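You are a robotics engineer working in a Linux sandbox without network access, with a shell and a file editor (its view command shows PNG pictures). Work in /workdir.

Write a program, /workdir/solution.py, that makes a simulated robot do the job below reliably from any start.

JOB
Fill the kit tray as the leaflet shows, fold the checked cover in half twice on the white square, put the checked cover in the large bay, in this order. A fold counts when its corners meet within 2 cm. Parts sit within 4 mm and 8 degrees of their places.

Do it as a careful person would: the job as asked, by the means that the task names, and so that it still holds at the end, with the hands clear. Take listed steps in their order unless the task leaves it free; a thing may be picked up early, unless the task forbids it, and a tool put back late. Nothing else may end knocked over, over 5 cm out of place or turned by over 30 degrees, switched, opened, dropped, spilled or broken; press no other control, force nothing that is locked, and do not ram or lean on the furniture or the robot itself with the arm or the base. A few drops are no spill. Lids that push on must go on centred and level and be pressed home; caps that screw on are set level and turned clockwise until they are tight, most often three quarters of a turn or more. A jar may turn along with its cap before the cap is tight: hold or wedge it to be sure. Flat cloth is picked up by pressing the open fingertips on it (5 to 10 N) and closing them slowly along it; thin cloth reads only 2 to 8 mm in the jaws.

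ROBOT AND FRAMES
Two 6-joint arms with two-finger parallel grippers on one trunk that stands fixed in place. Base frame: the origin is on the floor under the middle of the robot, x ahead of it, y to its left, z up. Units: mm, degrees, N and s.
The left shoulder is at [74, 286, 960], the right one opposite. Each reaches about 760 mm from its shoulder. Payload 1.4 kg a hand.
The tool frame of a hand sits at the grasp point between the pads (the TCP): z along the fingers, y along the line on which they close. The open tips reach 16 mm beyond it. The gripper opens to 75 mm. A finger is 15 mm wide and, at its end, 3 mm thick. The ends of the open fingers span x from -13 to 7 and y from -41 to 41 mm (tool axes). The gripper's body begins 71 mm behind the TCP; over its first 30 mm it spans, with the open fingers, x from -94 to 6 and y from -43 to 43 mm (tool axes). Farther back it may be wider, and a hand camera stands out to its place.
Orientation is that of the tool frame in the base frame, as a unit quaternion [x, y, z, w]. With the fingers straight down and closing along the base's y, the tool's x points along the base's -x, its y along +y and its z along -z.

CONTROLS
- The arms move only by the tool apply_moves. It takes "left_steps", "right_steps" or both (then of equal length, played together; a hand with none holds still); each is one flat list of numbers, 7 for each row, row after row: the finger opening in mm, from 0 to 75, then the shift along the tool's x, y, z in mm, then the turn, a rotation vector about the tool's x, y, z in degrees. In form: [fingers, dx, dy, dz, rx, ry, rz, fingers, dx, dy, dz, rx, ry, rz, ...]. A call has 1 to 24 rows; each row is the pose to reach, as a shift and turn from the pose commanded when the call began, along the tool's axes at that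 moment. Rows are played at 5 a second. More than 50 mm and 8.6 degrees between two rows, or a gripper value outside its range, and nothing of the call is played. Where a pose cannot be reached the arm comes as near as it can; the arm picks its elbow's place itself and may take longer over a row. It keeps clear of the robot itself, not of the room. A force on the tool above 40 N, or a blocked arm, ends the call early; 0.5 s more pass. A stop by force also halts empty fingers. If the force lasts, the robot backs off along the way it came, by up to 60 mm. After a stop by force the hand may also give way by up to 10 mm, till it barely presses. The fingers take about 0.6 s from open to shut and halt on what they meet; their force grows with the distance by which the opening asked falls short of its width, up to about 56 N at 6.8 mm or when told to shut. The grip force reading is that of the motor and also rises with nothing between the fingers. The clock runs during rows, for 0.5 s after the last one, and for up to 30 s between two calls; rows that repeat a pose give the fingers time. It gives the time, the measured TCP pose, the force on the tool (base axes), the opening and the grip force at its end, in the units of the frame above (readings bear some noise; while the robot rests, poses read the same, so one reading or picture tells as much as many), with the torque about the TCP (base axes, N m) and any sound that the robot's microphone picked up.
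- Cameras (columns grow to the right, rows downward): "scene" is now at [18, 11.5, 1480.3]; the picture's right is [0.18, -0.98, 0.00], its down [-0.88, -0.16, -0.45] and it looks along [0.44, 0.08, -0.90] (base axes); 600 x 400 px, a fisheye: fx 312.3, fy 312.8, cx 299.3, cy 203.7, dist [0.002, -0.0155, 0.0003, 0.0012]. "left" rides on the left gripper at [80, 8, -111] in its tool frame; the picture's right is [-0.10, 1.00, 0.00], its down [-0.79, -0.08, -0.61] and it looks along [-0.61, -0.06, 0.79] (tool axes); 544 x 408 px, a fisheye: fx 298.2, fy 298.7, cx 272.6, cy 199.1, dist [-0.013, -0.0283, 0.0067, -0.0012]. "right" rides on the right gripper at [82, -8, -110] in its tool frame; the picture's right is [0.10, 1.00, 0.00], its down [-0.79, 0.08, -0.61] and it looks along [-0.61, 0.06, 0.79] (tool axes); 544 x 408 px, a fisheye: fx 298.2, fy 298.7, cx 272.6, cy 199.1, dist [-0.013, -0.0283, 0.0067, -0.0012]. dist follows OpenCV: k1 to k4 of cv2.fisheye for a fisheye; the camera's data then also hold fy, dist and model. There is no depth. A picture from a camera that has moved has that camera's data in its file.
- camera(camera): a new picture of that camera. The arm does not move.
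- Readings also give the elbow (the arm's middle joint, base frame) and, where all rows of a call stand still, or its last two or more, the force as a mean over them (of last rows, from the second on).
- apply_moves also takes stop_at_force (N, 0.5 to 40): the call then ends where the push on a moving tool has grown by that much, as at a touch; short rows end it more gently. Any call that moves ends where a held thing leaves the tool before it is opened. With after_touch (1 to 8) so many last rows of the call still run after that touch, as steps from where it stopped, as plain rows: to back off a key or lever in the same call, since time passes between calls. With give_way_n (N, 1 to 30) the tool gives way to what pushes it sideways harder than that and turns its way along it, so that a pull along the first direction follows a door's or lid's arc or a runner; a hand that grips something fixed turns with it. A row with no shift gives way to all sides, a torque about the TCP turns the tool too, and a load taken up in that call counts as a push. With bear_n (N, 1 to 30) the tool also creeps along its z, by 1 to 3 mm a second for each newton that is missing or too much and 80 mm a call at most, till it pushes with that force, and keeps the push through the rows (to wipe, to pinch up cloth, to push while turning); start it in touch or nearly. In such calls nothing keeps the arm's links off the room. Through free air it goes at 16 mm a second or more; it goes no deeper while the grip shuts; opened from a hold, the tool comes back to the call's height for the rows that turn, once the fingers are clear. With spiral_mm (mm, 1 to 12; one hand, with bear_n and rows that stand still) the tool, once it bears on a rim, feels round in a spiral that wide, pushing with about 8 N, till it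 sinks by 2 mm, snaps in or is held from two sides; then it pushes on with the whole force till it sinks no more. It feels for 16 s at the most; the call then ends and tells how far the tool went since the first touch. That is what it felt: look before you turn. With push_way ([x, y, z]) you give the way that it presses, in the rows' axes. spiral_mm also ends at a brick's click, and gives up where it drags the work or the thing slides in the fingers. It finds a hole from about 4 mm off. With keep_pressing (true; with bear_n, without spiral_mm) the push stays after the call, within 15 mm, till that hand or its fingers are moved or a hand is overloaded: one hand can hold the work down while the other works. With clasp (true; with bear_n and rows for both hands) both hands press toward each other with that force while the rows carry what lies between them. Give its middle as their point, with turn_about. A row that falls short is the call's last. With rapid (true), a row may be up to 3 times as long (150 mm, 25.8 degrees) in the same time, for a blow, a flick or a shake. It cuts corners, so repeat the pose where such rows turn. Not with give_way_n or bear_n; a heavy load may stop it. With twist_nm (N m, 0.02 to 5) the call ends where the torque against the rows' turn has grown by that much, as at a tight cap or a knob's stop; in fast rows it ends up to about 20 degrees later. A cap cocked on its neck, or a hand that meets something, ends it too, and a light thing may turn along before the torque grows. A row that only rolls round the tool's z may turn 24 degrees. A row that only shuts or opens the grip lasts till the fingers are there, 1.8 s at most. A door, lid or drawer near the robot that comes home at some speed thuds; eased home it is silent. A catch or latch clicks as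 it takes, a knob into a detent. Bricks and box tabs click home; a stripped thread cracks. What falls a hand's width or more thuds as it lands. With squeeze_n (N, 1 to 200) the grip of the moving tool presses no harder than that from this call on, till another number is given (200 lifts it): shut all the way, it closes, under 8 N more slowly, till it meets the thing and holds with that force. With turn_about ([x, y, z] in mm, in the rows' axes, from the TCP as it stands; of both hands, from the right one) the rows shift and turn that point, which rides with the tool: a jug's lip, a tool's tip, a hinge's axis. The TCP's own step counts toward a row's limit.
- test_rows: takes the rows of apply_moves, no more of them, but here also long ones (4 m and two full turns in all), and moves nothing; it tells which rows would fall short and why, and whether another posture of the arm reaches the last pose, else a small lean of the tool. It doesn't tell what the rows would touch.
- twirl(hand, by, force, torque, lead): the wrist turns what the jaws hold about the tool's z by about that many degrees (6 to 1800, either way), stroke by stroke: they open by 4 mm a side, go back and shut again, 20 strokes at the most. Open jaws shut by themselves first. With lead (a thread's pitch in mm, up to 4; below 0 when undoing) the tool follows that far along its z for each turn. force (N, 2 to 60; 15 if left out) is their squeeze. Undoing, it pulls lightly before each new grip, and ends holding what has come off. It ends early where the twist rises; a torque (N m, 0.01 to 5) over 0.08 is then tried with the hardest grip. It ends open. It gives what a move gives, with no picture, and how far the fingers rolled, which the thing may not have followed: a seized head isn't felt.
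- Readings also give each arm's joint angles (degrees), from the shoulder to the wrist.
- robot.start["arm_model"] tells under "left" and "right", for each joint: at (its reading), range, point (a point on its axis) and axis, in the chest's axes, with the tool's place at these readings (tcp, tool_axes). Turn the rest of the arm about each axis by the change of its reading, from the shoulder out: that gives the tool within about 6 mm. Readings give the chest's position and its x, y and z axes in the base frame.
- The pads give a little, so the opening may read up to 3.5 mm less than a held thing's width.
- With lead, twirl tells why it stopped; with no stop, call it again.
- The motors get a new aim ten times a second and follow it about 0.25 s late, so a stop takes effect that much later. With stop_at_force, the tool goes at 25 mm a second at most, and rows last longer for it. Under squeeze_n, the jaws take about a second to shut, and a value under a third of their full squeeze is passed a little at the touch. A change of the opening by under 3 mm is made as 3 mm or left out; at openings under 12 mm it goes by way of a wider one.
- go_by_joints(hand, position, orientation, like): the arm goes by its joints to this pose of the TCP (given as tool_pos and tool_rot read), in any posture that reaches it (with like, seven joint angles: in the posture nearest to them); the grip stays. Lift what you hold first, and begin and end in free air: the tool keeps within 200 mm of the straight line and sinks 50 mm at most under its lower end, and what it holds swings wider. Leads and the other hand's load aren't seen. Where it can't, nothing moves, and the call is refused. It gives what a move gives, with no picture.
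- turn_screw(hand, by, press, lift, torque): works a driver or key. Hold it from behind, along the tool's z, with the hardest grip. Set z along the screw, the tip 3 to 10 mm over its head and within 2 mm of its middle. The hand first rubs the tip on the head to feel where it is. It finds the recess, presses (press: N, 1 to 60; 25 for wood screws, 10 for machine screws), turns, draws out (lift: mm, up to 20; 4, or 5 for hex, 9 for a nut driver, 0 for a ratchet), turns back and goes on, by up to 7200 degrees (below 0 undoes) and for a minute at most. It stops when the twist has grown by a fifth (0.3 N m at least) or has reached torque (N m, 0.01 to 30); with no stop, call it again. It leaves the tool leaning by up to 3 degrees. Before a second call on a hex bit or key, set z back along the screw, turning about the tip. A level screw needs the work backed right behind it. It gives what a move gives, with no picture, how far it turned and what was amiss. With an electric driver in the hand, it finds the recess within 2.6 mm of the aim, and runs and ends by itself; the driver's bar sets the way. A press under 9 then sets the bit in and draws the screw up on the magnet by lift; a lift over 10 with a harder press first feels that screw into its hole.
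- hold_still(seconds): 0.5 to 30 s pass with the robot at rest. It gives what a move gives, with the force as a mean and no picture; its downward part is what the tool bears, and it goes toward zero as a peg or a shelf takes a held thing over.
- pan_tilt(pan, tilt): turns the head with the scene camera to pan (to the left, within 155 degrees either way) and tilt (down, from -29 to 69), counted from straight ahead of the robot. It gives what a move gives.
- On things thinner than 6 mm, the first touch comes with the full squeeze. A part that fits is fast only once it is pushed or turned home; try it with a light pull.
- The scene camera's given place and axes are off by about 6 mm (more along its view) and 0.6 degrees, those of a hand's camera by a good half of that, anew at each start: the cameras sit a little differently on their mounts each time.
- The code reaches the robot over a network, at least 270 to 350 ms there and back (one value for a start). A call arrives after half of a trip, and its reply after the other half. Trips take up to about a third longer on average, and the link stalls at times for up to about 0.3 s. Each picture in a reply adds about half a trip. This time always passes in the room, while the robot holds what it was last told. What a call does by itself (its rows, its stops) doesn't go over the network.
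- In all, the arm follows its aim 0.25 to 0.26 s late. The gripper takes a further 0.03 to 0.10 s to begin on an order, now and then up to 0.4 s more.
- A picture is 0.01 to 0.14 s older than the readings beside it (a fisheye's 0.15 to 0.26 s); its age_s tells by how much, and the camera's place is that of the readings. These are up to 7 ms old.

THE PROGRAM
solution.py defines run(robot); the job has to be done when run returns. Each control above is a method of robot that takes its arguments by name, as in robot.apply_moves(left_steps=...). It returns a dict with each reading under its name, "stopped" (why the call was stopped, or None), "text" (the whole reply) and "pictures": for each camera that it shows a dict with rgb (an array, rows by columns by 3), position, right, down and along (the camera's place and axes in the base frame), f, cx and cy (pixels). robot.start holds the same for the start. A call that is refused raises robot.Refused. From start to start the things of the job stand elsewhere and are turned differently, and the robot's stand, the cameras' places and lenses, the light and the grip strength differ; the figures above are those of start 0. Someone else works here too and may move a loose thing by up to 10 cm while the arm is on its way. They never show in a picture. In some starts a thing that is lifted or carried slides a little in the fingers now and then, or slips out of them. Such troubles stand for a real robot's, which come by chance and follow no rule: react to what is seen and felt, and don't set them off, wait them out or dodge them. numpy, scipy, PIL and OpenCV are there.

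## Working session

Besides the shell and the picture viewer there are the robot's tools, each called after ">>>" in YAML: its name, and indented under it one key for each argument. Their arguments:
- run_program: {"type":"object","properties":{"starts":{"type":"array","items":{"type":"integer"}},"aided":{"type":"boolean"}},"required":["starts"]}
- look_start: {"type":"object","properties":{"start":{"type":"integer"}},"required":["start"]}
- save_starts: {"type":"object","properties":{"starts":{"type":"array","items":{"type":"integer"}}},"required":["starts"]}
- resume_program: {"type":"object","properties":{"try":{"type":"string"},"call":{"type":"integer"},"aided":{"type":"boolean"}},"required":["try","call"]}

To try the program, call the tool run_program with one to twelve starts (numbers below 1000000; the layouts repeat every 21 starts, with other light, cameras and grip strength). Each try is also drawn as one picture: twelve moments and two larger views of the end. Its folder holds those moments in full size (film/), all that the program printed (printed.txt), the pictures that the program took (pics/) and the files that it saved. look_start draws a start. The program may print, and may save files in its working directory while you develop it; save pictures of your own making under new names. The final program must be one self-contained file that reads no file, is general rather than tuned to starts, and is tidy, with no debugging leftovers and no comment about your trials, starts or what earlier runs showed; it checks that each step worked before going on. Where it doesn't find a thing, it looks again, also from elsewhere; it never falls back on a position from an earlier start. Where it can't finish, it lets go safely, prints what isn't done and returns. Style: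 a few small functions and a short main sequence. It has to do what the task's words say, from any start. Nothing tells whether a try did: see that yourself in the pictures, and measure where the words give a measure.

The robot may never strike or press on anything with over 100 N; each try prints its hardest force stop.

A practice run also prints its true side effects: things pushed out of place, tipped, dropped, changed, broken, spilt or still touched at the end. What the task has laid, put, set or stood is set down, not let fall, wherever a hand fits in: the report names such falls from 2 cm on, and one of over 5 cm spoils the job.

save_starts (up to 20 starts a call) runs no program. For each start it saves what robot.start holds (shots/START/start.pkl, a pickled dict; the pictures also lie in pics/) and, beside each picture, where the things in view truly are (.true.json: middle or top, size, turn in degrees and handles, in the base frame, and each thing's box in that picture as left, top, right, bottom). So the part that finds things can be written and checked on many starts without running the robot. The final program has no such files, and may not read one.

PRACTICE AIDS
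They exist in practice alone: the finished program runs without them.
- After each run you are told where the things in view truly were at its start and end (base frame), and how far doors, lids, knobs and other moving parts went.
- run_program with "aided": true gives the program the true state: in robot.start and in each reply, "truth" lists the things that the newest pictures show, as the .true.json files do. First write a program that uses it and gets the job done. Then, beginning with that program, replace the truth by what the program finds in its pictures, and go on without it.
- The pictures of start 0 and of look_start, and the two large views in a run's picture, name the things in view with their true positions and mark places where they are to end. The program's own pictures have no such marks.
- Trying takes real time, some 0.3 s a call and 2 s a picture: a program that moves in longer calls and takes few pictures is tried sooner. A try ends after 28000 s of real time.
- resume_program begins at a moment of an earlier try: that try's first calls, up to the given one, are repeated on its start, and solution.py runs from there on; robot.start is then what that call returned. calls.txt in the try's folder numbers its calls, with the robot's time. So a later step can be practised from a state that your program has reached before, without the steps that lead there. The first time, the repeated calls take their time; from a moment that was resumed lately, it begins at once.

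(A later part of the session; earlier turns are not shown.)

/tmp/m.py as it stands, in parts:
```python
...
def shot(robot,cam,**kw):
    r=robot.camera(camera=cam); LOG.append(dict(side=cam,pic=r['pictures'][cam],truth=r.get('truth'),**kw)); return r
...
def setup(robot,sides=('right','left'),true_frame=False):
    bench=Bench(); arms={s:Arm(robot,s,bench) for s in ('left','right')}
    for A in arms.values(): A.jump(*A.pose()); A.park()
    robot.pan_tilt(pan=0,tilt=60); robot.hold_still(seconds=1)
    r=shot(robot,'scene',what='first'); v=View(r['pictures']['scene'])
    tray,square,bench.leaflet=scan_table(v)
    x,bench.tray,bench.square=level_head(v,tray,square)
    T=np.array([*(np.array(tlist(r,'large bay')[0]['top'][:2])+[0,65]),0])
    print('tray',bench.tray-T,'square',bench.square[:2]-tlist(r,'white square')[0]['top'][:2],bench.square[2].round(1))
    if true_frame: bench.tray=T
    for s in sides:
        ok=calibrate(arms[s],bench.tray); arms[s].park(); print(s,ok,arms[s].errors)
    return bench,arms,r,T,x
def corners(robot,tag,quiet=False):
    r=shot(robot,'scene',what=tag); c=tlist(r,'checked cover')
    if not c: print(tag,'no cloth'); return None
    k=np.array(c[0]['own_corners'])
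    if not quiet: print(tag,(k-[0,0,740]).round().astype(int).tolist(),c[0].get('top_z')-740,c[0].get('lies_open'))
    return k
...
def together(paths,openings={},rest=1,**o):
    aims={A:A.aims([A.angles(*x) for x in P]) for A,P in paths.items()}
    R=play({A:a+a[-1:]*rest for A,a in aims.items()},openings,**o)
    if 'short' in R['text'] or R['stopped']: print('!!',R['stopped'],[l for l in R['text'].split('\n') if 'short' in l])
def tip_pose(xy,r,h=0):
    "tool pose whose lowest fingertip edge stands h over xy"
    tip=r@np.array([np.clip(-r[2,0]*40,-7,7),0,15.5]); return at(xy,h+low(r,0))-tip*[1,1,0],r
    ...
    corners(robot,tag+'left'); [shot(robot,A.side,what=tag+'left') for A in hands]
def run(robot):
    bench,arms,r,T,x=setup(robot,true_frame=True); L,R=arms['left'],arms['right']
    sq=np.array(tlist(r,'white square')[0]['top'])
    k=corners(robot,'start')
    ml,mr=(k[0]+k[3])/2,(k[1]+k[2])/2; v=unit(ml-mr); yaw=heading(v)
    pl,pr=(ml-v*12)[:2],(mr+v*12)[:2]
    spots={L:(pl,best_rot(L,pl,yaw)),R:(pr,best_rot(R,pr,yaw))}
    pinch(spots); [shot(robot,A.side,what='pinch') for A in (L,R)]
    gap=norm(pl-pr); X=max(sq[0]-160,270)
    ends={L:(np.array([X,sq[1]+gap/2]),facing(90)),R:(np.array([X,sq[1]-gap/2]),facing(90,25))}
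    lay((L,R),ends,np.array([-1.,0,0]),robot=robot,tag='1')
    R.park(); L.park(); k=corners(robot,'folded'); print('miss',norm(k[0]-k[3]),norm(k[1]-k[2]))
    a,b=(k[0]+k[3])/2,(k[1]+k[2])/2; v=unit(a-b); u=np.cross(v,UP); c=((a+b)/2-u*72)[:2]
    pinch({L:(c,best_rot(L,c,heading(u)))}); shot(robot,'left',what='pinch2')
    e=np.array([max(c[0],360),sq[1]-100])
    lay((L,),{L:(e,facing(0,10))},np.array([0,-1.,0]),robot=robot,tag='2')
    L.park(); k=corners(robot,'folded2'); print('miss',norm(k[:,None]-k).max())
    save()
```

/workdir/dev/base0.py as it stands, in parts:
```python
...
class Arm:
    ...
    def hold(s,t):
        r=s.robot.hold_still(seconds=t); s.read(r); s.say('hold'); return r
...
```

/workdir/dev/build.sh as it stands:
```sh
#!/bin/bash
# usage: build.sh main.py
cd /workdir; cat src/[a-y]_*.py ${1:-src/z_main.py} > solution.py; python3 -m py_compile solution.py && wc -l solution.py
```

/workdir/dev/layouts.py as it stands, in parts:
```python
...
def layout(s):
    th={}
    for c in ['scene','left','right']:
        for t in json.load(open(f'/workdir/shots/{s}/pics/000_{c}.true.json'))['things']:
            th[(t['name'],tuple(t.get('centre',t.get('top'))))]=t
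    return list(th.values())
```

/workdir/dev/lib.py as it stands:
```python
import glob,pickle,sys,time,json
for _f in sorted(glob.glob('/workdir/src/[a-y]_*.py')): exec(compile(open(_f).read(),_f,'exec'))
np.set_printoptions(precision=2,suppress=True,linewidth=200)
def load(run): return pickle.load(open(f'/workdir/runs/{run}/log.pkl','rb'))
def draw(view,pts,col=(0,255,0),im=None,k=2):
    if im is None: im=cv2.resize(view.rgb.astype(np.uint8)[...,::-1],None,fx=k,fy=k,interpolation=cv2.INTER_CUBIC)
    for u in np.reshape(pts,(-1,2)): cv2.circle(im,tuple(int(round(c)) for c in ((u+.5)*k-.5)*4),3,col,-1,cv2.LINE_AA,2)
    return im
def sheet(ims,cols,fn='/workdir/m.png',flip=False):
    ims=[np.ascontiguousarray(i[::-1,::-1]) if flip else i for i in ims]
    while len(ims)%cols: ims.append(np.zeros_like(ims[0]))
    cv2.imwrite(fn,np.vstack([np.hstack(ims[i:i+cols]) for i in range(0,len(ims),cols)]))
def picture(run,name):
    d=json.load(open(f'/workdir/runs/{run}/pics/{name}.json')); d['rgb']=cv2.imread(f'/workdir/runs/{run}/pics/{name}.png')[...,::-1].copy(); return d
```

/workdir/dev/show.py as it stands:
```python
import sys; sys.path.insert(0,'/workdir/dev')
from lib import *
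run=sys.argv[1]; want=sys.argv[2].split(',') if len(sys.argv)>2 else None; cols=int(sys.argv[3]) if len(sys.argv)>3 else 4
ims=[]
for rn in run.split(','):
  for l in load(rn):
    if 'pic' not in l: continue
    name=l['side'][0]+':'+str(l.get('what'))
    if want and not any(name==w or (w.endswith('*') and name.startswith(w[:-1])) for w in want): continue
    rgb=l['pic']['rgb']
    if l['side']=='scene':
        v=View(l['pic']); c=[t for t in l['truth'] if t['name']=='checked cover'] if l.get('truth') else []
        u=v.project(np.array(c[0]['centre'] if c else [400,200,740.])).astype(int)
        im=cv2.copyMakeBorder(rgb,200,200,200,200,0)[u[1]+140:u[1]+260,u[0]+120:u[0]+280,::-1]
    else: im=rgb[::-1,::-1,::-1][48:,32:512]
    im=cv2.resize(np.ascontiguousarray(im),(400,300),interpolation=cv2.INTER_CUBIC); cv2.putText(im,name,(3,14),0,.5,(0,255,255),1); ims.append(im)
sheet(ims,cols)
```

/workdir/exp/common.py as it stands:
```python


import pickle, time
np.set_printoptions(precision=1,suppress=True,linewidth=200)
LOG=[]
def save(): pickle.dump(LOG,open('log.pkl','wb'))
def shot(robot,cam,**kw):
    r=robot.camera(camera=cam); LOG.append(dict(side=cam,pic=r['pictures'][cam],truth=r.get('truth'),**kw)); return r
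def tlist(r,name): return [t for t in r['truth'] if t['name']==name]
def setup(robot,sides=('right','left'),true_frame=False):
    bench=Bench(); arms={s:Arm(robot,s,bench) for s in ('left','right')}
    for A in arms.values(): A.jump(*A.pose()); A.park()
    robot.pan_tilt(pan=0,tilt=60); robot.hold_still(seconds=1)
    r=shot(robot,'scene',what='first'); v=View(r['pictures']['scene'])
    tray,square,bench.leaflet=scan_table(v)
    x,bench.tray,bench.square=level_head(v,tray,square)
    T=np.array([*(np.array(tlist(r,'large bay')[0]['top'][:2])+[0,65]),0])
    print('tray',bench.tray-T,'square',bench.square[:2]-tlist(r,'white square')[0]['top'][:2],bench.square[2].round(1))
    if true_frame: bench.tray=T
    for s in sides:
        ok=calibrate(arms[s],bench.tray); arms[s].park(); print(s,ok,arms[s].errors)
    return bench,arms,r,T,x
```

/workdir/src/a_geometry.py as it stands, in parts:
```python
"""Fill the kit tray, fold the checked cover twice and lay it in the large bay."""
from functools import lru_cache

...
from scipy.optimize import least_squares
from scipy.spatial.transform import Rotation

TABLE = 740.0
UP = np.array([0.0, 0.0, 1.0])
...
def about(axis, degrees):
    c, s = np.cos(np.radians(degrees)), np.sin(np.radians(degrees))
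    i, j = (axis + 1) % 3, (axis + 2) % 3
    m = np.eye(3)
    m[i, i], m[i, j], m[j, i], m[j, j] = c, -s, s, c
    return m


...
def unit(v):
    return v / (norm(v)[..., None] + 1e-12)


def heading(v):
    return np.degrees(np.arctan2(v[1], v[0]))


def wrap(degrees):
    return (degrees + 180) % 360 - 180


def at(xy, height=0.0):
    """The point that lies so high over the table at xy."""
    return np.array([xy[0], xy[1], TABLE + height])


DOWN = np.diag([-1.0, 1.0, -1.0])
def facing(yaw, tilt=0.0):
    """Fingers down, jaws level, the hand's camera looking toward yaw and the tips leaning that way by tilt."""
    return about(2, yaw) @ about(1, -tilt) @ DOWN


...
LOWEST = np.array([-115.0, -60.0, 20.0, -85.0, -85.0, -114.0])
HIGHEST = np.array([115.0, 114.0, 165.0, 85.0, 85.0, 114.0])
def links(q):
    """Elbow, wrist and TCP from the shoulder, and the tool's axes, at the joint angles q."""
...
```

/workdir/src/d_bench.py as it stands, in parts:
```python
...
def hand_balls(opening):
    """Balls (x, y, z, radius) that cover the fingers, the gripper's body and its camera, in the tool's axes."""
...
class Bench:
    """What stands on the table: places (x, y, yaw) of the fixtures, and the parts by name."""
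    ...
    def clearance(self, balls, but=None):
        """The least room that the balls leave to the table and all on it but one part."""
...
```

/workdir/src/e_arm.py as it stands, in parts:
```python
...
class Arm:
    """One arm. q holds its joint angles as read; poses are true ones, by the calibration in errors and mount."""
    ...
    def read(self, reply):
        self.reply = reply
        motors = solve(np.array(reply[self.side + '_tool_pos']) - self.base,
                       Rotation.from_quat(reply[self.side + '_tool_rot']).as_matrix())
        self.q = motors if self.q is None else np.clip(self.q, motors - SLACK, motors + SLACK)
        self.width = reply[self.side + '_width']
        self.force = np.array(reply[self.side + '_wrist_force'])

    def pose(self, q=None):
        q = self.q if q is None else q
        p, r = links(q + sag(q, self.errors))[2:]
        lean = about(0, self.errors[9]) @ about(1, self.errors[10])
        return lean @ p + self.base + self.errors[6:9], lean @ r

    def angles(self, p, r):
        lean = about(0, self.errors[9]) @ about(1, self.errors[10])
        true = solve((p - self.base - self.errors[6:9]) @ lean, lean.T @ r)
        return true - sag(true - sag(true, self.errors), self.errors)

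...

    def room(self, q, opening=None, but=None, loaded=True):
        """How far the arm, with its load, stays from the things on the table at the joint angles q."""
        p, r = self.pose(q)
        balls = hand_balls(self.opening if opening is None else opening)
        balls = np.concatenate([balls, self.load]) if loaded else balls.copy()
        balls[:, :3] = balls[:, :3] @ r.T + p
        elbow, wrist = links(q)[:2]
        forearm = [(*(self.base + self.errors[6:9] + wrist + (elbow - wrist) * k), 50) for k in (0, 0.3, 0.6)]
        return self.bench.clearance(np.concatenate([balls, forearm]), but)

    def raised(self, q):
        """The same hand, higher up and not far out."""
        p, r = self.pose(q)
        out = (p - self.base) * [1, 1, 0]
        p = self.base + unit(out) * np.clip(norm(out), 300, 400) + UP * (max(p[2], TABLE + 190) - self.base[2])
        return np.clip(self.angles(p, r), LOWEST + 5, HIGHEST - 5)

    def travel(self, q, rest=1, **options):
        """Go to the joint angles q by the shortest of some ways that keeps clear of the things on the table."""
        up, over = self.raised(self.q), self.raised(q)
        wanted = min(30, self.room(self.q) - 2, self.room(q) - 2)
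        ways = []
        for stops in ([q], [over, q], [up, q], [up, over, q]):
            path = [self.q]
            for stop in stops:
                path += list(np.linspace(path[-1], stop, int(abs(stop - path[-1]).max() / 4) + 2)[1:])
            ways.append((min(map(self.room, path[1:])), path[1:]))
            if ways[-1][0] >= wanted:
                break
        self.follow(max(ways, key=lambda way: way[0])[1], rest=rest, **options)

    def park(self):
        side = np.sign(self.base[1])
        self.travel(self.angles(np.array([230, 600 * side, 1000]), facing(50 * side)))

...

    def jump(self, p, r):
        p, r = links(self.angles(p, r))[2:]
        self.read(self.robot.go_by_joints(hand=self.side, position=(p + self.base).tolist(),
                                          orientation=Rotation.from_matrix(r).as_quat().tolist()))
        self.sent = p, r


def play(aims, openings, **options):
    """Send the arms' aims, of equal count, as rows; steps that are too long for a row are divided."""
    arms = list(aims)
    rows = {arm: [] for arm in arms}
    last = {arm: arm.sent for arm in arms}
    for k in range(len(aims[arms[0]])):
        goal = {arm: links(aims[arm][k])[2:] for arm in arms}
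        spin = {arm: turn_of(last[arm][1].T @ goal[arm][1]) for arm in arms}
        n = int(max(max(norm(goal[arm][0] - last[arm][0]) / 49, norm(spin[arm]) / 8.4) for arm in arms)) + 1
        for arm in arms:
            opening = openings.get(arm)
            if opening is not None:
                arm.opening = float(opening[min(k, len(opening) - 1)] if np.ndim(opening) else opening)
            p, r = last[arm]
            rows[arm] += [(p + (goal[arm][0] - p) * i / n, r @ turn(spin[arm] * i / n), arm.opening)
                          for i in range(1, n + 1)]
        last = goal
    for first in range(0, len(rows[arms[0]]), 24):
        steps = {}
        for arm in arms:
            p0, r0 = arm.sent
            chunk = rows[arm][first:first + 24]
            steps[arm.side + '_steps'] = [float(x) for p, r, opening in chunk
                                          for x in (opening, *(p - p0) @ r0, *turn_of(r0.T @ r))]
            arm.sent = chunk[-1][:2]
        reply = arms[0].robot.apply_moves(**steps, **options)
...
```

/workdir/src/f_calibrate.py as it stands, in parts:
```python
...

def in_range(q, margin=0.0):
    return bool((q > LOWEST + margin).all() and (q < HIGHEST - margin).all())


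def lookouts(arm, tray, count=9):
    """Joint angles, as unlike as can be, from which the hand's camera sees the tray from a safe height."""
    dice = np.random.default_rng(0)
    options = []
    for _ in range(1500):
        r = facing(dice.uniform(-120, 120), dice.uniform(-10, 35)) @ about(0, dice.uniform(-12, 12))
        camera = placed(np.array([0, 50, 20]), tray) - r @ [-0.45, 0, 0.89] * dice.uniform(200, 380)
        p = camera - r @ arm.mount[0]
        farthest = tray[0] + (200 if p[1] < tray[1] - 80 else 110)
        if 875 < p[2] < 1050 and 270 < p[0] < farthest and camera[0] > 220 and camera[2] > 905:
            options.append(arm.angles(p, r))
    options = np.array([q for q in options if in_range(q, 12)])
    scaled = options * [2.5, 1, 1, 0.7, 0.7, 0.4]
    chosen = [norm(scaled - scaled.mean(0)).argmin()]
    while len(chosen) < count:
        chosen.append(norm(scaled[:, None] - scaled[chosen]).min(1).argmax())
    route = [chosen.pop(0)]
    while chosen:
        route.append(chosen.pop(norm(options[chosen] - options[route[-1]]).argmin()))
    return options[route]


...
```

```bash
cd /workdir; cat >> exp/common.py <<'E'
class Spy:
    def __init__(s,robot): s.robot=robot; s.start=robot.start; s.Refused=robot.Refused; s.n=0
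    def __getattr__(s,name):
        f=getattr(s.robot,name)
        def call(**kw):
            import inspect
            s.n+=1; r=f(**kw); t=r.get('text','')
            if name!='test_rows' and ('reach' in t or r.get('stopped') or 'sound' in t):
                print('##',s.n,'>'.join(x.function for x in inspect.stack()[1:6][::-1]),(r.get('stopped') or '')[:90],[l[:170] for l in t.split('\n') if 'reach' in l or 'sound' in l])
            return r
        return call
E
python3 - <<'E'
s=open('/workdir/src/e_arm.py').read()
a=s.index("    def jump(self, p, r):"); b=s.index("def play(")
s=s[:a]+'''    def reset_aim(self):
        """Command the pose that the arm is in, so that it is known again what the next rows count from."""
        self.sent = p, r = links(self.q)[2:]
        try:
            self.read(self.robot.go_by_joints(hand=self.side, position=(p + self.base).tolist(),
                                              orientation=Rotation.from_matrix(r).as_quat().tolist(),
                                              like=list(self.reply[self.side + '_joint angles'])))
        except self.robot.Refused:
            pass


'''+s[b:]
s=s.replace('''        for arm in arms:
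            arm.read(reply)
        if reply['stopped']:
            break
''','''        for arm in arms:
            arm.read(reply)
            if reply['stopped']:
                arm.sent = links(arm.q)[2:]
            elif arm.side + ' hand out of reach' in reply['text']:
                arm.reset_aim()
        if reply['stopped']:
            break
''')
open('/workdir/src/e_arm.py','w').write(s)
s=open('/workdir/exp/common.py').read()
s=s.replace("A.jump(*A.pose())","A.reset_aim()")
open('/workdir/exp/common.py','w').write(s)
s=open('/workdir/exp/clothlib.py').read()
s=s.replace('''    if 'short' in R['text'] or R['stopped']: print('!!',R['stopped'],[l for l in R['text'].split('\\n') if 'short' in l])\n''','')
s+='''def leaning(A,xy,h,yaw):
    way=heading(at(xy)-A.base)
    for lean in range(0,50,3):
        r=about(2,way)@about(1,-lean)@about(2,yaw-way)@DOWN; P=tip_pose(xy,r,h)
        if in_range(A.angles(*P),6): break
    else: print('no lean',A.side,xy,h,yaw)
    return P
'''
open('/workdir/exp/clothlib.py','w').write(s)
s=open('/workdir/exp/cloth2.py').read()
a=s.index('def lay'); b=s.index('def run')
s=s[:a]+'''def carry(ways,**kw):
    "ways: arm -> rows (x, y, height, yaw)"
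    together({A:[leaning(A,w[:2],w[2],w[3]) for w in W] for A,W in ways.items()},**kw)
def tip(A):
    p,r=A.pose(); t=p+15.5*r[:,2]; return np.array([t[0],t[1],t[2]-TABLE,heading(np.cross(r[:,1],UP))])
def lay(ends,u,length=150,tag='',robot=None):
    "hands hold the fold line; it ends at ends, with the cloth trailing toward -u"
    hands=list(ends)
    prof=[(-185,length+8),(-170,length-2),(-150,length-16),(-120,length-40),(-90,length-68),(-60,length-96),(-35,32),(-15,15),(-5,7),(0,5)]
    way=lambda A,x,h: np.array([*(ends[A][0]+u[:2]*x),h,ends[A][1]])
    start={A:tip(A) for A in hands}
    carry({A:[start[A]+[0,0,h,0] for h in np.linspace(0,length+18,14)[1:]] for A in hands},rest=3)
    corners(robot,tag+'hang'); [shot(robot,A.side,what=tag+'hang') for A in hands]
    carry({A:np.linspace(tip(A),way(A,-195,length+18),9)[1:] for A in hands},rest=5)
    d,h=np.array(prof).T; D=np.arange(-185,1,9.25)
    carry({A:[way(A,x,np.interp(x,d,h)) for x in D] for A in hands},rest=2)
    corners(robot,tag+'laid'); [shot(robot,A.side,what=tag+'laid') for A in hands]
    carry({A:[way(A,x,h) for x,h in [(0,5),(0,5),(0,6),(0,10),(0,25),(0,50),(0,90)]] for A in hands},openings={A:[6,12,20,24] for A in hands})
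    corners(robot,tag+'left'); [shot(robot,A.side,what=tag+'left') for A in hands]
'''+s[b:]
s=s.replace("def run(robot):\n","def run(robot):\n    robot=Spy(robot)\n")
s=s.replace("facing(90)),R:(np.array([X,sq[1]-gap/2]),facing(90,25))}","90),R:(np.array([X,sq[1]-gap/2]),90)}").replace("lay((L,R),ends,","lay(ends,").replace("lay((L,),{L:(e,facing(0,10))}","lay({L:(e,0)}")
open('/workdir/exp/cloth2.py','w').write(s)
E
cat exp/common.py exp/clothlib.py exp/cloth2.py > /tmp/m.py; dev/build.sh /tmp/m.py
```

```text
821 solution.py
```

>>> run_program:
  starts: [1,6]
  aided: true

```text
start 1: the program ran to its end; ended at 236 s after 102 calls; force stops 0; side effects: none; picture: runs/018_start1/film.png
truly, at the start (base frame, mm): thread spool middle [525.0, -154.0, 768.0], turned -146.0 degrees; thread spool middle [674.0, -300.0, 768.0], turned -95.0 degrees; braid reel middle [589.0, -328.0, 760.0], turned -99.0 degrees; needle tube middle [514.0, -433.0, 769.0], turned -73.0 degrees; button tin middle [587.0, -66.0, 760.0], turned 68.0 degrees; pincushion middle [568.0, -243.0, 763.0], turned 92.0 degrees; checked cover middle [466.0, 197.0, 741.0], its own corners [[303.0, 347.0, 741.0], [316.0, 45.0, 742.0], [620.0, 53.0, 741.0], [606.0, 355.0, 741.0]], 100% lying open; white square top [435.0, 190.0, 740.0], turned -90.0 degrees; large bay top [375.0, -240.0, 745.0], turned -90.0 degrees; kit tray middle [375.0, -175.0, 758.0], turned -90.0 degrees
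truly, at the end (base frame, mm): thread spool middle [525.0, -154.0, 768.0], turned -146.0 degrees; thread spool middle [674.0, -300.0, 768.0], turned -95.0 degrees; braid reel middle [589.0, -328.0, 760.0], turned -99.0 degrees; needle tube middle [514.0, -433.0, 769.0], turned -73.0 degrees; button tin middle [587.0, -66.0, 760.0], turned 68.0 degrees; pincushion middle [568.0, -243.0, 763.0], turned 92.0 degrees; checked cover middle [347.0, 175.0, 754.0], its own corners [[300.0, 297.0, 742.0], [311.0, 151.0, 741.0], [412.0, 230.0, 741.0], [457.0, 193.0, 741.0]], 32% lying open; white square top [435.0, 190.0, 740.0], turned -90.0 degrees; large bay top [375.0, -240.0, 745.0], turned -90.0 degrees
tray [9. 8. 0.] square [8.3 4.8] -0.1
right True [ 0.6 -0.4  0.3  3.2 -1.6 -1.7 17.8 -1.1 -0.5  0.2 -0.3  0.5  0.6  0.7  0.6 -0.1 -0.3  0.1]
## 51 setup>park>travel>follow>play  ['left hand out of reach, approached as far as the arm can: row 2 (row 2: joint 4 at its end (1 is at the shoulder); short by 10.0 mm and 1.0 degrees)']
left True [  1.   -0.1  -1.1  -2.4  -2.6   1.4 -14.5   2.8   1.8  -0.   -0.1   0.7   0.6   0.5   0.7  -0.   -0.1  -0. ]
start [[303, 347, 1], [316, 45, 2], [620, 53, 1], [606, 355, 1]] 2.0 1.0
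left press [0.8 0.5 1. ] [-0.9  0.4  9.4] right press [-1.3  0.3 -1.7] [ 0.9 -0.2 10.8]  shut 1.9 [-0.4  0.2  0.5] [-1.8  1.1 10.1]  shut 1.9 [-1.9  0.2 -2.2] [ 1.4  1.4 12.1] 
1hang [[444, 357, 36], [448, 55, 33], [455, 48, 36], [449, 349, 38]] 184.0 0.13
1laid [[404, 344, 2], [411, 41, 1], [416, 35, 2], [407, 338, 3]] 25.0 0.52
1left [[405, 343, 2], [411, 40, 1], [416, 35, 2], [407, 338, 3]] 16.0 0.54
## 80 run>park>travel>follow>play  ['left hand out of reach, approached as far as the arm can: row 20 (row 20: joint 4 at its end (1 is at the shoulder); short by 15.0 mm and 2.0 degrees)']
folded [[405, 343, 2], [411, 40, 1], [416, 35, 2], [407, 338, 3]] 16.0 0.54
miss 5.477225575051661 7.14142842854285
left press [-1.   1.3  2.7] [-0.3  0.9 13.4] ## 88 _run_code><module>>run>pinch>play stopped in row 3 (left hand): the held thing left the tool; the commanded pose is now the  []
 shut 26.3 [-1.4  0.8  2.6] [0.  0.1 5.8] 
2hang [[334, 305, 2], [337, 79, 1], [381, 173, 13], [401, 179, 52]] 185.0 0.19
2laid [[299, 295, 1], [311, 151, 1], [411, 228, 1], [455, 192, 1]] 46.0 0.31
2left [[300, 297, 2], [311, 151, 1], [412, 230, 1], [457, 193, 1]] 47.0 0.32
## 100 run>park>travel>follow>play  ['left hand out of reach, approached as far as the arm can: row 21 (row 21: joint 4 at its end (1 is at the shoulder); short by 17.0 mm and 2.0 degrees)']
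folded2 [[300, 297, 2], [311, 151, 1], [412, 230, 1], [457, 193, 1]] 47.0 0.32
miss 188.3241885685426

start 6: the program ran to its end; ended at 247 s after 101 calls; force stops 0; side effects: none; picture: runs/018_start6/film.png
truly, at the start (base frame, mm): thread spool middle [559.0, -211.0, 768.0], turned 42.0 degrees; thread spool middle [596.0, -299.0, 768.0], turned 110.0 degrees; braid reel middle [437.0, -420.0, 760.0], turned 155.0 degrees; needle tube middle [599.0, -129.0, 769.0], turned -178.0 degrees; button tin middle [521.0, -84.0, 760.0], turned 73.0 degrees; pincushion middle [697.0, -375.0, 763.0], turned 1.0 degrees; checked cover middle [417.0, 197.0, 741.0], its own corners [[264.0, 358.0, 741.0], [257.0, 56.0, 742.0], [560.0, 42.0, 741.0], [568.0, 345.0, 741.0]], 100% lying open; white square top [435.0, 190.0, 740.0], turned -90.0 degrees; large bay top [375.0, -240.0, 745.0], turned -90.0 degrees; kit tray middle [375.0, -175.0, 758.0], turned -90.0 degrees
truly, at the end (base frame, mm): thread spool middle [559.0, -211.0, 768.0], turned 42.0 degrees; thread spool middle [596.0, -299.0, 768.0], turned 110.0 degrees; braid reel middle [437.0, -420.0, 760.0], turned 155.0 degrees; needle tube middle [599.0, -129.0, 769.0], turned -178.0 degrees; button tin middle [521.0, -84.0, 760.0], turned 73.0 degrees; pincushion middle [697.0, -375.0, 763.0], turned 1.0 degrees; checked cover middle [350.0, 175.0, 753.0], its own corners [[263.0, 264.0, 741.0], [346.0, 157.0, 741.0], [439.0, 232.0, 742.0], [419.0, 209.0, 742.0]], 30% lying open; white square top [435.0, 190.0, 740.0], turned -90.0 degrees; large bay top [375.0, -240.0, 745.0], turned -90.0 degrees
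tray [ 4.5 -1.6  0.1] square [ 2.  -3.4] 0.0
## 30 setup>park>travel>follow>play  ['right hand out of reach, approached as far as the arm can: row 1 (row 1: joint 4 at its end (1 is at the shoulder); short by 12.0 mm and 1.0 degrees)']
right True [ -0.8   0.    0.3  -3.4   2.8   3.8 -10.2   0.6   4.5  -0.5  -0.8   0.7   0.6   0.5   0.6   0.1   0.1  -0. ]
left True [-0.1  0.2 -0.6  1.3  0.4 -0.   4.4 -0.8 -2.5 -0.2 -0.8  0.6  0.6  0.5  0.6  0.1 -0.5  0. ]
start [[264, 358, 1], [257, 56, 2], [560, 42, 1], [568, 345, 1]] 2.0 1.0
left press [-0.8  1.2  0.7] [-0.3  0.5 10.6] right press [-0.6  0.8  0.1] [ 2.1  0.  11.3]  shut 1.9 [-0.6  0.5  0.7] [ 0.1  0.9 12.3]  shut 1.9 [-2.   1.1 -0.4] [-2.1 -2.5 11. ] 
1hang [[407, 363, 32], [392, 61, 16], [394, 57, 15], [410, 357, 37]] 180.0 0.1
1laid [[403, 344, 1], [411, 41, 1], [414, 35, 2], [404, 338, 3]] 19.0 0.52
1left [[403, 342, 1], [415, 40, 1], [418, 35, 2], [405, 335, 3]] 15.0 0.54
## 80 run>park>travel>follow>play  ['right hand out of reach, approached as far as the arm can: row 5 (row 5: joint 4 at its end (1 is at the shoulder); short by 24.0 mm and 5.0 degrees)']
folded [[403, 342, 1], [415, 40, 1], [418, 35, 2], [405, 335, 3]] 15.0 0.54
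miss 7.54983443527075 5.916079783099616
left press [-0.1 -0.4  1.5] [ 1.2 -0.6 11.3]  shut 6.2 [-0.5  0.6  1.3] [-0.1 -0.5 14.1] 
2hang [[261, 255, 1], [338, 89, 1], [400, 212, 20], [338, 228, 24]] 183.0 0.18
2laid [[266, 264, 1], [345, 157, 1], [435, 232, 4], [420, 206, 6]] 42.0 0.26
2left [[263, 264, 1], [346, 157, 1], [439, 232, 2], [419, 209, 2]] 39.0 0.3
folded2 [[263, 264, 1], [346, 157, 1], [439, 232, 2], [419, 209, 2]] 39.0 0.3
miss 178.8882332631188
```

```bash
cd /workdir; python3 dev/show.py 018_start1 'l:*,r:1*,s:folded*,s:2hang' 4
```

```text
(no output)
```

View /workdir/m.png

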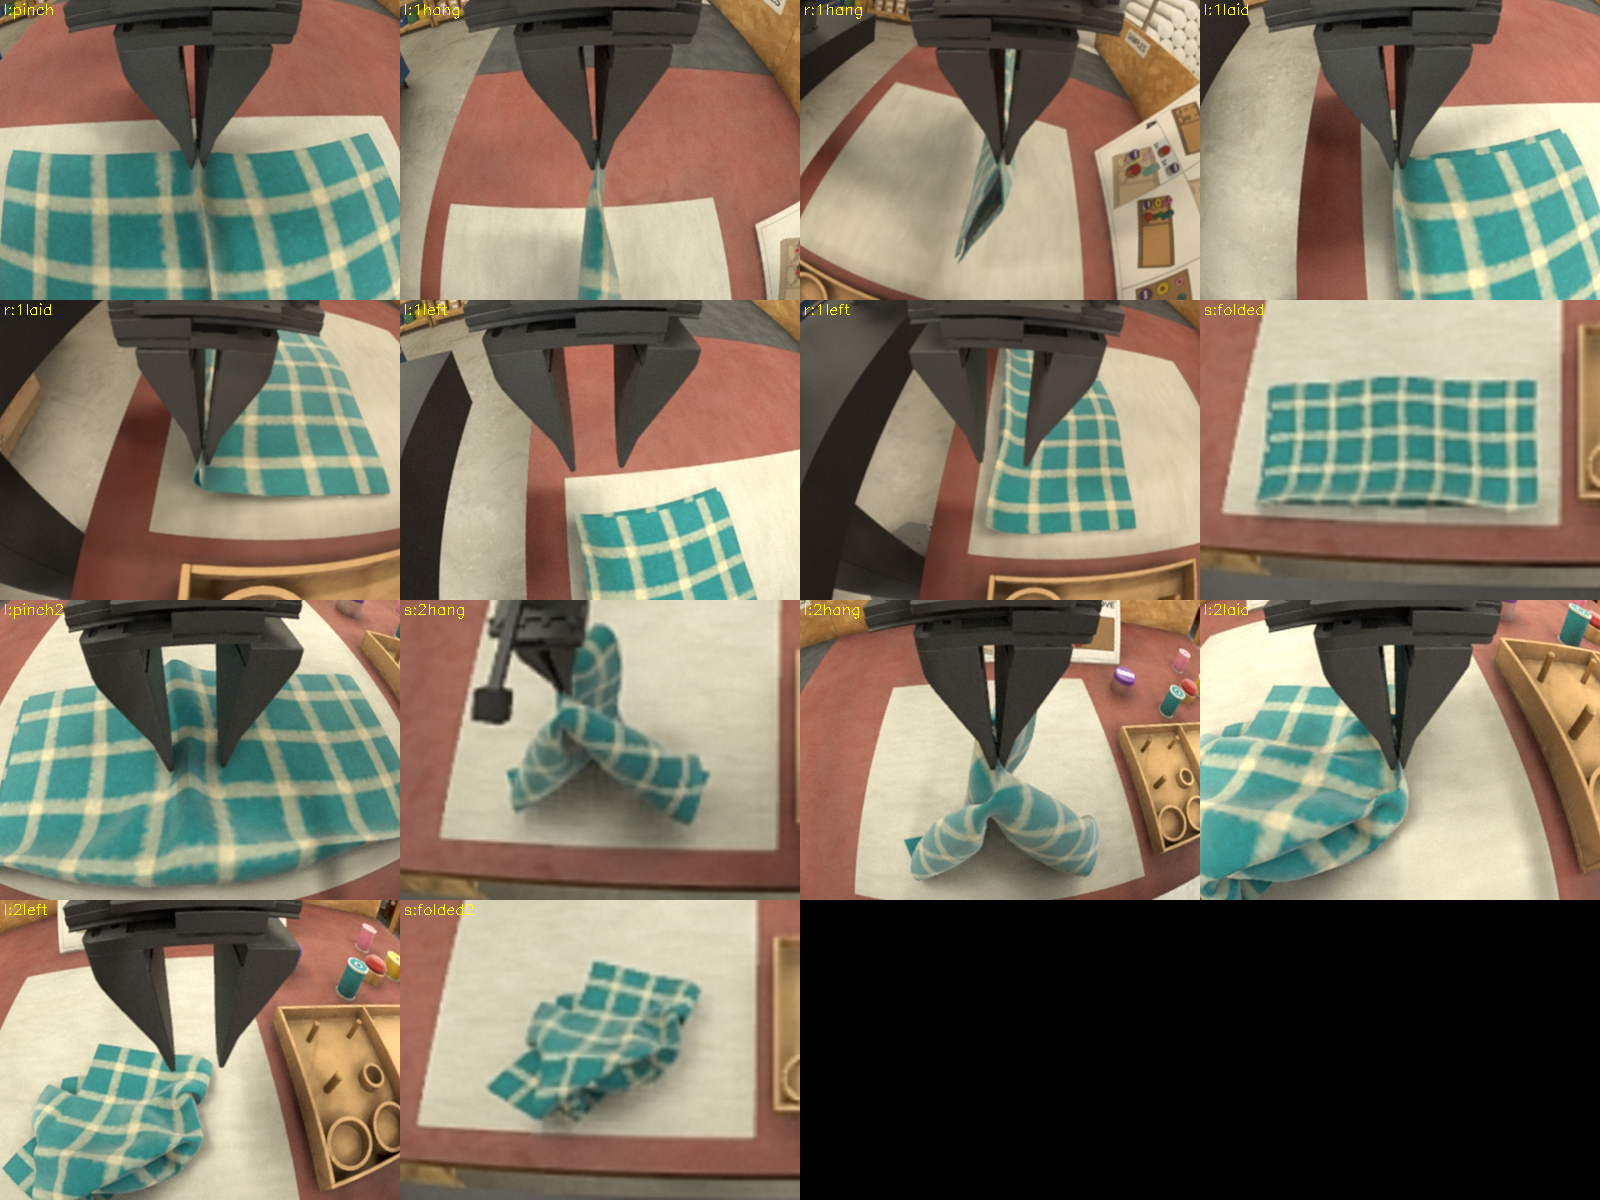

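```bash
cd /workdir; python3 - <<'E'
s=open('/workdir/src/e_arm.py').read()
a=s.index("    def room(self"); b=s.index("    def raised(")
s=s[:a]+'''    def balls(self, q, opening=75.0, true=True):
        """Balls that cover hand and forearm: where they truly are, or where the robot's controller takes them to be."""
        elbow, wrist, p, r = links(q)
        p, r = self.pose(q) if true else (p + self.base, r)
        hand = hand_balls(opening)
        forearm = [(*(self.base + wrist + (elbow - wrist) * k), 45) for k in (0, 0.25, 0.5, 0.75)]
        return np.concatenate([np.column_stack([hand[:, :3] @ r.T + p, hand[:, 3]]), forearm])

    def room(self, q, opening=None, but=None):
        """How far the arm, with its load, stays from the things on the table at the joint angles q."""
        p, r = self.pose(q)
        load = np.column_stack([self.load[:, :3] @ r.T + p, self.load[:, 3]])
        balls = self.balls(q, self.opening if opening is None else opening)
        return self.bench.clearance(np.concatenate([balls, load]), but)

    def reaches(self, q, margin=3.0):
        """Whether the joints can take these angles, clear of the robot's own body."""
        if not in_range(q, margin):
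            return False
        x, y, z, radii = self.balls(q, true=False).T
        ledge, shoulder = np.max([x - 172, z - 862, abs(y) - 465], 0), np.hypot(x - 60, abs(y) - 300) - 60
        return bool((np.minimum(ledge, shoulder) > radii).all())

'''+s[b:]
s=s.replace("np.array([230, 600 * side, 1000]), facing(50 * side)","np.array([240, 610 * side, 990]), facing(50 * side, 12)")
s=s.replace("ways.append((min(map(self.room, path[1:])), path[1:]))","ways.append((min(self.room(x) - 20 * (not self.reaches(x, -3)) for x in path[1:]), path[1:]))")
open('/workdir/src/e_arm.py','w').write(s)
s=open('/workdir/src/f_calibrate.py').read()
a=s.index("def in_range"); b=s.index("def lookouts")
s=s[:a]+s[b:]
open('/workdir/src/f_calibrate.py','w').write(s)
s=open('/workdir/src/a_geometry.py').read()
s+='''

def in_range(q, margin=0.0):
    return bool((q > LOWEST + margin).all() and (q < HIGHEST - margin).all())
'''
open('/workdir/src/a_geometry.py','w').write(s)
E
cat > src/h_cloth.py <<'E'


# ---------------------------------------------------------------- handling the cover

def tip_pose(spot, r):
    """The tool's pose, turned by r, at which the lowest part of the shut fingertips is at spot."""
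    tip = r @ [np.clip(-40 * r[2, 0], -7, 7), 0, 15.5]
    return spot - tip, r


def lean_out(arm, spot, r, way):
    """The pose at spot that leans from r toward the heading way no more than the joints need; None if none will do."""
    for lean in range(0, 53, 4):
        pose = tip_pose(spot, about(2, way) @ about(1, -lean) @ about(2, -way) @ r)
        if in_range(arm.angles(*pose), 4):
            return pose if arm.reaches(arm.angles(*pose)) and pose[1][2, 2] < -0.62 else None
    return None


def holds(arm, spots, ridges):
    """Ways to pinch up a ridge at the first spot and take it through the others, best first: (cost, poses)."""
    found = []
    for skew, tilt, flip in product((0, -10, 10, -20, 20, -30, 30, -40, 40), (0, 10, 20, 30, 40, -10, -20), (0, 180)):
        poses = []
        for spot, ridge in zip(spots, ridges):
            yaw = ridge + flip + skew
            poses.append(lean_out(arm, spot, facing(yaw, tilt), heading(spot - arm.base) if poses else yaw))
            if poses[-1] is None:
                break
        else:
            qs = np.array([arm.angles(*pose) for pose in poses])
            lifted = [arm.angles(p + 8 * UP, r) for p, r in poses]
            if abs(np.diff(qs, axis=0)).max() < 120 and min(arm.room(q, 40.0) for q in lifted) > 5:
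                slant = np.degrees(np.arccos([-r[2, 2] for _, r in poses]))
                found.append(((skew / 10) ** 2 + (slant[0] / 20) ** 2 + (slant.max() / 30) ** 2, poses))
    return sorted(found, key=lambda hold: hold[0])


def gap_between(arms, poses):
    """The room between the two arms at these poses, truly and as their controller reckons."""
    gaps = []
    for true in (True, False):
        a, b = (arm.balls(arm.angles(*pose), true=true) for arm, pose in zip(arms, poses))
        gaps.append((cdist(a[:, :3], b[:, :3]) - a[:, 3:] - b[:, 3]).min())
    return min(gaps)


def plan_holds(spots, ridges):
    """The key poses of each arm in spots, with the hands clear of each other, and their cost; or None."""
    arms = list(spots)
    options = product(*(holds(arm, spots[arm], ridges)[:40] for arm in arms))
    for option in sorted(options, key=lambda option: sum(cost for cost, _ in option)):
        costs, poses = zip(*option)
        if len(arms) == 1 or all(gap_between(arms, pair) > 24 for pair in zip(*poses)):
            return sum(costs), dict(zip(arms, poses))
    return None
E
sed -i 's/^from functools import lru_cache/from functools import lru_cache\nfrom itertools import product/; s/^from scipy.spatial.transform/from scipy.spatial.distance import cdist\nfrom scipy.spatial.transform/' src/a_geometry.py
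cat >> dev/lib.py <<'E'
class FakeRobot:
    def __init__(s): s.start=pickle.load(open('/workdir/shots/0/start.pkl','rb'))
class FakePart:
    def __init__(s,xy,r,h): s.a=(*xy,*xy,r,h)
    def post(s): return s.a
def fake(s,filled=True):
    from layouts import layout
    Ly=layout(s); b=Bench(); rb=FakeRobot()
    b.square=np.array([*[t for t in Ly if t['name']=='white square'][0]['top'][:2],0.]); b.tray=b.square+[-60,-365,0]
    lf=[t for t in Ly if t['name']=='leaflet']; b.leaflet=np.array([*lf[0]['centre'][:2],lf[0]['yaw']+90]) if lf else b.square+[330,-90,0]
    if filled: b.parts={i:FakePart(b.tray[:2]+c,r,h) for i,(c,r,h) in enumerate([((64,128),17,61),((64,66),17,61),((0,66),11.5,63),((0,128),25,45),((-64,66),24,50),((-64,128),22,45)])}
    arms=[Arm(rb,x,b) for x in('left','right')]
    for A in arms: A.errors=A.errors*0
    return b,arms,np.array([t for t in Ly if t['name']=='checked cover'][0]['own_corners']),Ly
E
cat > dev/t21.py <<'E'
import sys; sys.path.insert(0,'/workdir/dev')
from lib import *
def desc(res,ridge):
    if res is None: return 'NONE'
    return '%.1f '%res[0]+' '.join('%s(f%+d t%d>%d)'%(A.side[0],wrap(heading(np.cross(P[0][1][:,1],UP))-ridge),np.degrees(np.arcsin(-P[0][1][2,0])),np.degrees(np.arccos(max(r[2,2] for _,r in P)*-1))) for A,P in res[1].items())
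for s in range(20):
    b,(L,R),k,_=fake(s); sx,sy=b.square[:2]; t=time.time()
    ml,mr=(k[0]+k[3])/2,(k[1]+k[2])/2; v=unit(ml-mr); yaw=heading(v); X=max(sx-172,310); yc=sy-22
    sp={A:[at(p),at(p,165),at((X+185,yc+d),160),at((X+90,yc+d),82),at((X,yc+d),5)] for A,p,d in((L,ml-12*v,138),(R,mr+12*v,-138))}
    r1=plan_holds(sp,[yaw,yaw,90,90,90])
    sp={A:[at((x,yc)),at((x,yc),165),at((x,yc+25),160),at((x,yc-60),82),at((x,sy-168),5)] for A,x in((L,X+128),(R,X+14))}
    r2=plan_holds(sp,[0]*5)
    print(s,sx,sy,'|',desc(r1,yaw),'|',desc(r2,0),round(time.time()-t,1))
E
python3 dev/t21.py
```

```text
0 435.0 140.0 | 0.2 l(f+0 t0>0) r(f+0 t0>11) | NONE 14.4
1 435.0 190.0 | 1.1 l(f+0 t0>0) r(f+0 t16>19) | NONE 14.6
2 385.0 290.0 | 2.2 l(f+0 t0>0) r(f+0 t18>35) | NONE 7.9
3 385.0 240.0 | 8.0 l(f+0 t0>0) r(f-10 t44>44) | NONE 7.9
4 485.0 290.0 | NONE | NONE 8.9
5 435.0 140.0 | 2.1 l(f+0 t0>0) r(f+0 t24>24) | NONE 16.2
6 435.0 190.0 | 0.5 l(f+0 t0>0) r(f+0 t4>19) | NONE 20.7
7 385.0 240.0 | 1.5 l(f+0 t0>0) r(f+0 t16>27) | NONE 8.3
8 385.0 240.0 | 1.9 l(f+0 t0>0) r(f+0 t20>27) | NONE 7.4
9 435.0 140.0 | 0.2 l(f+0 t0>0) r(f+0 t0>11) | NONE 15.6
10 385.0 240.0 | 1.0 l(f+0 t0>0) r(f+0 t8>27) | NONE 7.1
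11 335.0 240.0 | 1.5 l(f+0 t0>0) r(f+0 t16>27) | NONE 6.2
12 385.0 290.0 | 2.2 l(f+0 t0>0) r(f+0 t18>35) | NONE 6.2
13 385.0 140.0 | 0.4 l(f+0 t0>0) r(f+0 t8>15) | NONE 11.2
14 385.0 240.0 | 0.9 l(f+0 t0>0) r(f+0 t4>27) | NONE 6.7
15 385.0 240.0 | 1.3 l(f+0 t0>0) r(f+0 t13>27) | NONE 13.1
16 385.0 190.0 | 0.8 l(f+0 t-10>10) r(f+0 t0>19) | NONE 16.6
17 385.0 140.0 | 0.2 l(f+179 t0>0) r(f+0 t0>11) | NONE 14.3
18 385.0 190.0 | 0.9 l(f+0 t0>0) r(f+0 t13>19) | NONE 13.3
19 385.0 240.0 | 1.1 l(f+0 t0>0) r(f+0 t10>27) | NONE 7.9
```

```bash
cd /workdir; cat > dev/t22.py <<'E'
import sys; sys.path.insert(0,'/workdir/dev')
from lib import *
B=hand_balls(75.)
def cloud(spot,r):
    p,r=tip_pose(spot,r); return np.column_stack([B[:,:3]@r.T+p,B[:,3]])
def gap(a,b): return (cdist(a[:,:3],b[:,:3])-a[:,3:]-b[:,3]).min()
for rt in (0,20,30,40):
 for rs in (0,20,35):
  print('near tilt',rt,'skew',rs,end=': ')
  a=cloud(at((0,0)),facing(rs,rt))
  for lt in (0,-15):
    print(' | far tilt',lt,[int(gap(a,cloud(at((122,0)),facing(ls,lt)))) for ls in (-90,-60,-40,-20,0,20)],end='')
  print()
E
python3 dev/t22.py
```

```text
near tilt 0 skew 0:  | far tilt 0 [-14, -2, -3, -30, -48, -30] | far tilt -15 [-10, -1, -9, -27, -36, -27]
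near tilt 0 skew 20:  | far tilt 0 [-17, -1, -17, -45, -44, -16] | far tilt -15 [-3, 1, -16, -31, -31, -15]
near tilt 0 skew 35:  | far tilt 0 [-2, 3, -25, -56, -36, -6] | far tilt -15 [0, 1, -16, -27, -22, -5]
near tilt 20 skew 0:  | far tilt 0 [6, 17, -4, -18, -30, -18] | far tilt -15 [9, 12, 6, 1, -2, 1]
near tilt 20 skew 20:  | far tilt 0 [-4, 2, -9, -14, -30, -16] | far tilt -15 [-2, 6, 14, 1, -1, -4]
near tilt 20 skew 35:  | far tilt 0 [-4, 1, 0, -24, -30, -14] | far tilt -15 [7, 13, 14, 1, -6, 2]
near tilt 30 skew 0:  | far tilt 0 [22, 19, 0, -18, -24, -18] | far tilt -15 [22, 29, 24, 16, 11, 16]
near tilt 30 skew 20:  | far tilt 0 [7, 17, 7, -5, -19, -21] | far tilt -15 [8, 22, 31, 17, 10, 6]
near tilt 30 skew 35:  | far tilt 0 [5, 8, 15, -7, -14, -12] | far tilt -15 [5, 20, 33, 16, 2, 2]
near tilt 40 skew 0:  | far tilt 0 [39, 30, 6, -5, -9, -5] | far tilt -15 [41, 48, 39, 32, 28, 32]
near tilt 40 skew 20:  | far tilt 0 [24, 34, 19, 4, -8, -11] | far tilt -15 [25, 37, 46, 33, 26, 23]
near tilt 40 skew 35:  | far tilt 0 [14, 20, 28, 4, -6, -12] | far tilt -15 [13, 33, 46, 32, 19, 17]
```

```bash
cd /workdir; python3 - <<'E'
s=open('/workdir/src/h_cloth.py').read()
a=s.index("def holds(")
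s=s[:a]+'''def holds(arm, spots, ridges):
    """Ways to pinch up a ridge at the first spot and take it through the others: cost, poses and balls of each."""
    found = []
    for skew, tilt, flip in product(range(-48, 49, 12), (-15, 0, 15, 30, 40), (0, 180)):
        poses = []
        for spot, ridge in zip(spots, ridges):
            yaw = ridge + flip + skew
            poses.append(lean_out(arm, spot, facing(yaw, tilt), heading(spot - arm.base) if poses else yaw))
            if poses[-1] is None:
                break
        else:
            qs = np.array([arm.angles(p + 8 * UP, r) for p, r in poses])
            if abs(np.diff(qs, axis=0)).max() < 120 and all(arm.room(q, 40.0) > 5 for q in qs):
                slant = np.degrees(np.arccos([-r[2, 2] for _, r in poses]))
                found.append(((skew / 15) ** 2 + (slant[0] / 20) ** 2 + (slant.max() / 30) ** 2, poses,
                              [arm.balls(q, true=true) for q in qs for true in (True, False)]))
    return found


def gap_between(a, b):
    return (cdist(a[:, :3], b[:, :3]) - a[:, 3:] - b[:, 3]).min()


def plan_holds(spots, ridges):
    """The key poses of each arm in spots, with the hands clear of each other, and their cost; or None."""
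    options = product(*(holds(arm, spots[arm], ridges) for arm in spots))
    for option in sorted(options, key=lambda option: sum(hold[0] for hold in option)):
        costs, poses, balls = zip(*option)
        if len(spots) == 1 or all(gap_between(a, b) > 15 for a, b in zip(*balls)):
            return sum(costs), dict(zip(spots, poses))
    return None
'''
open('/workdir/src/h_cloth.py','w').write(s)
E
sed -i 's/for s in range(20)/for s in (0,1,2,3,4,11,13)/; s/X+128/X+132/; s/X+14/X+10/' dev/t21.py; python3 dev/t21.py
```

```text
0 435.0 140.0 | 0.2 l(f+0 t0>0) r(f+0 t0>11) | 19.2 l(f+48 t0>0) r(f+36 t29>29) 5.1
1 435.0 190.0 | 1.1 l(f+0 t0>0) r(f+0 t16>19) | 19.2 l(f+48 t0>0) r(f+36 t29>29) 4.3
2 385.0 290.0 | 2.3 l(f+0 t0>0) r(f+0 t18>36) | 23.0 l(f+48 t-14>14) r(f+36 t38>48) 3.9
3 385.0 240.0 | 7.0 l(f+0 t0>0) r(f-12 t42>41) | 19.8 l(f+48 t0>0) r(f+36 t29>37) 3.4
4 485.0 290.0 | NONE | 23.0 l(f+48 t-14>14) r(f+36 t38>48) 3.4
11 335.0 240.0 | 1.4 l(f+0 t0>0) r(f+0 t14>28) | NONE 3.4
13 385.0 140.0 | 0.4 l(f+0 t0>0) r(f+0 t8>15) | 19.2 l(f+48 t0>0) r(f+36 t29>29) 4.4
```

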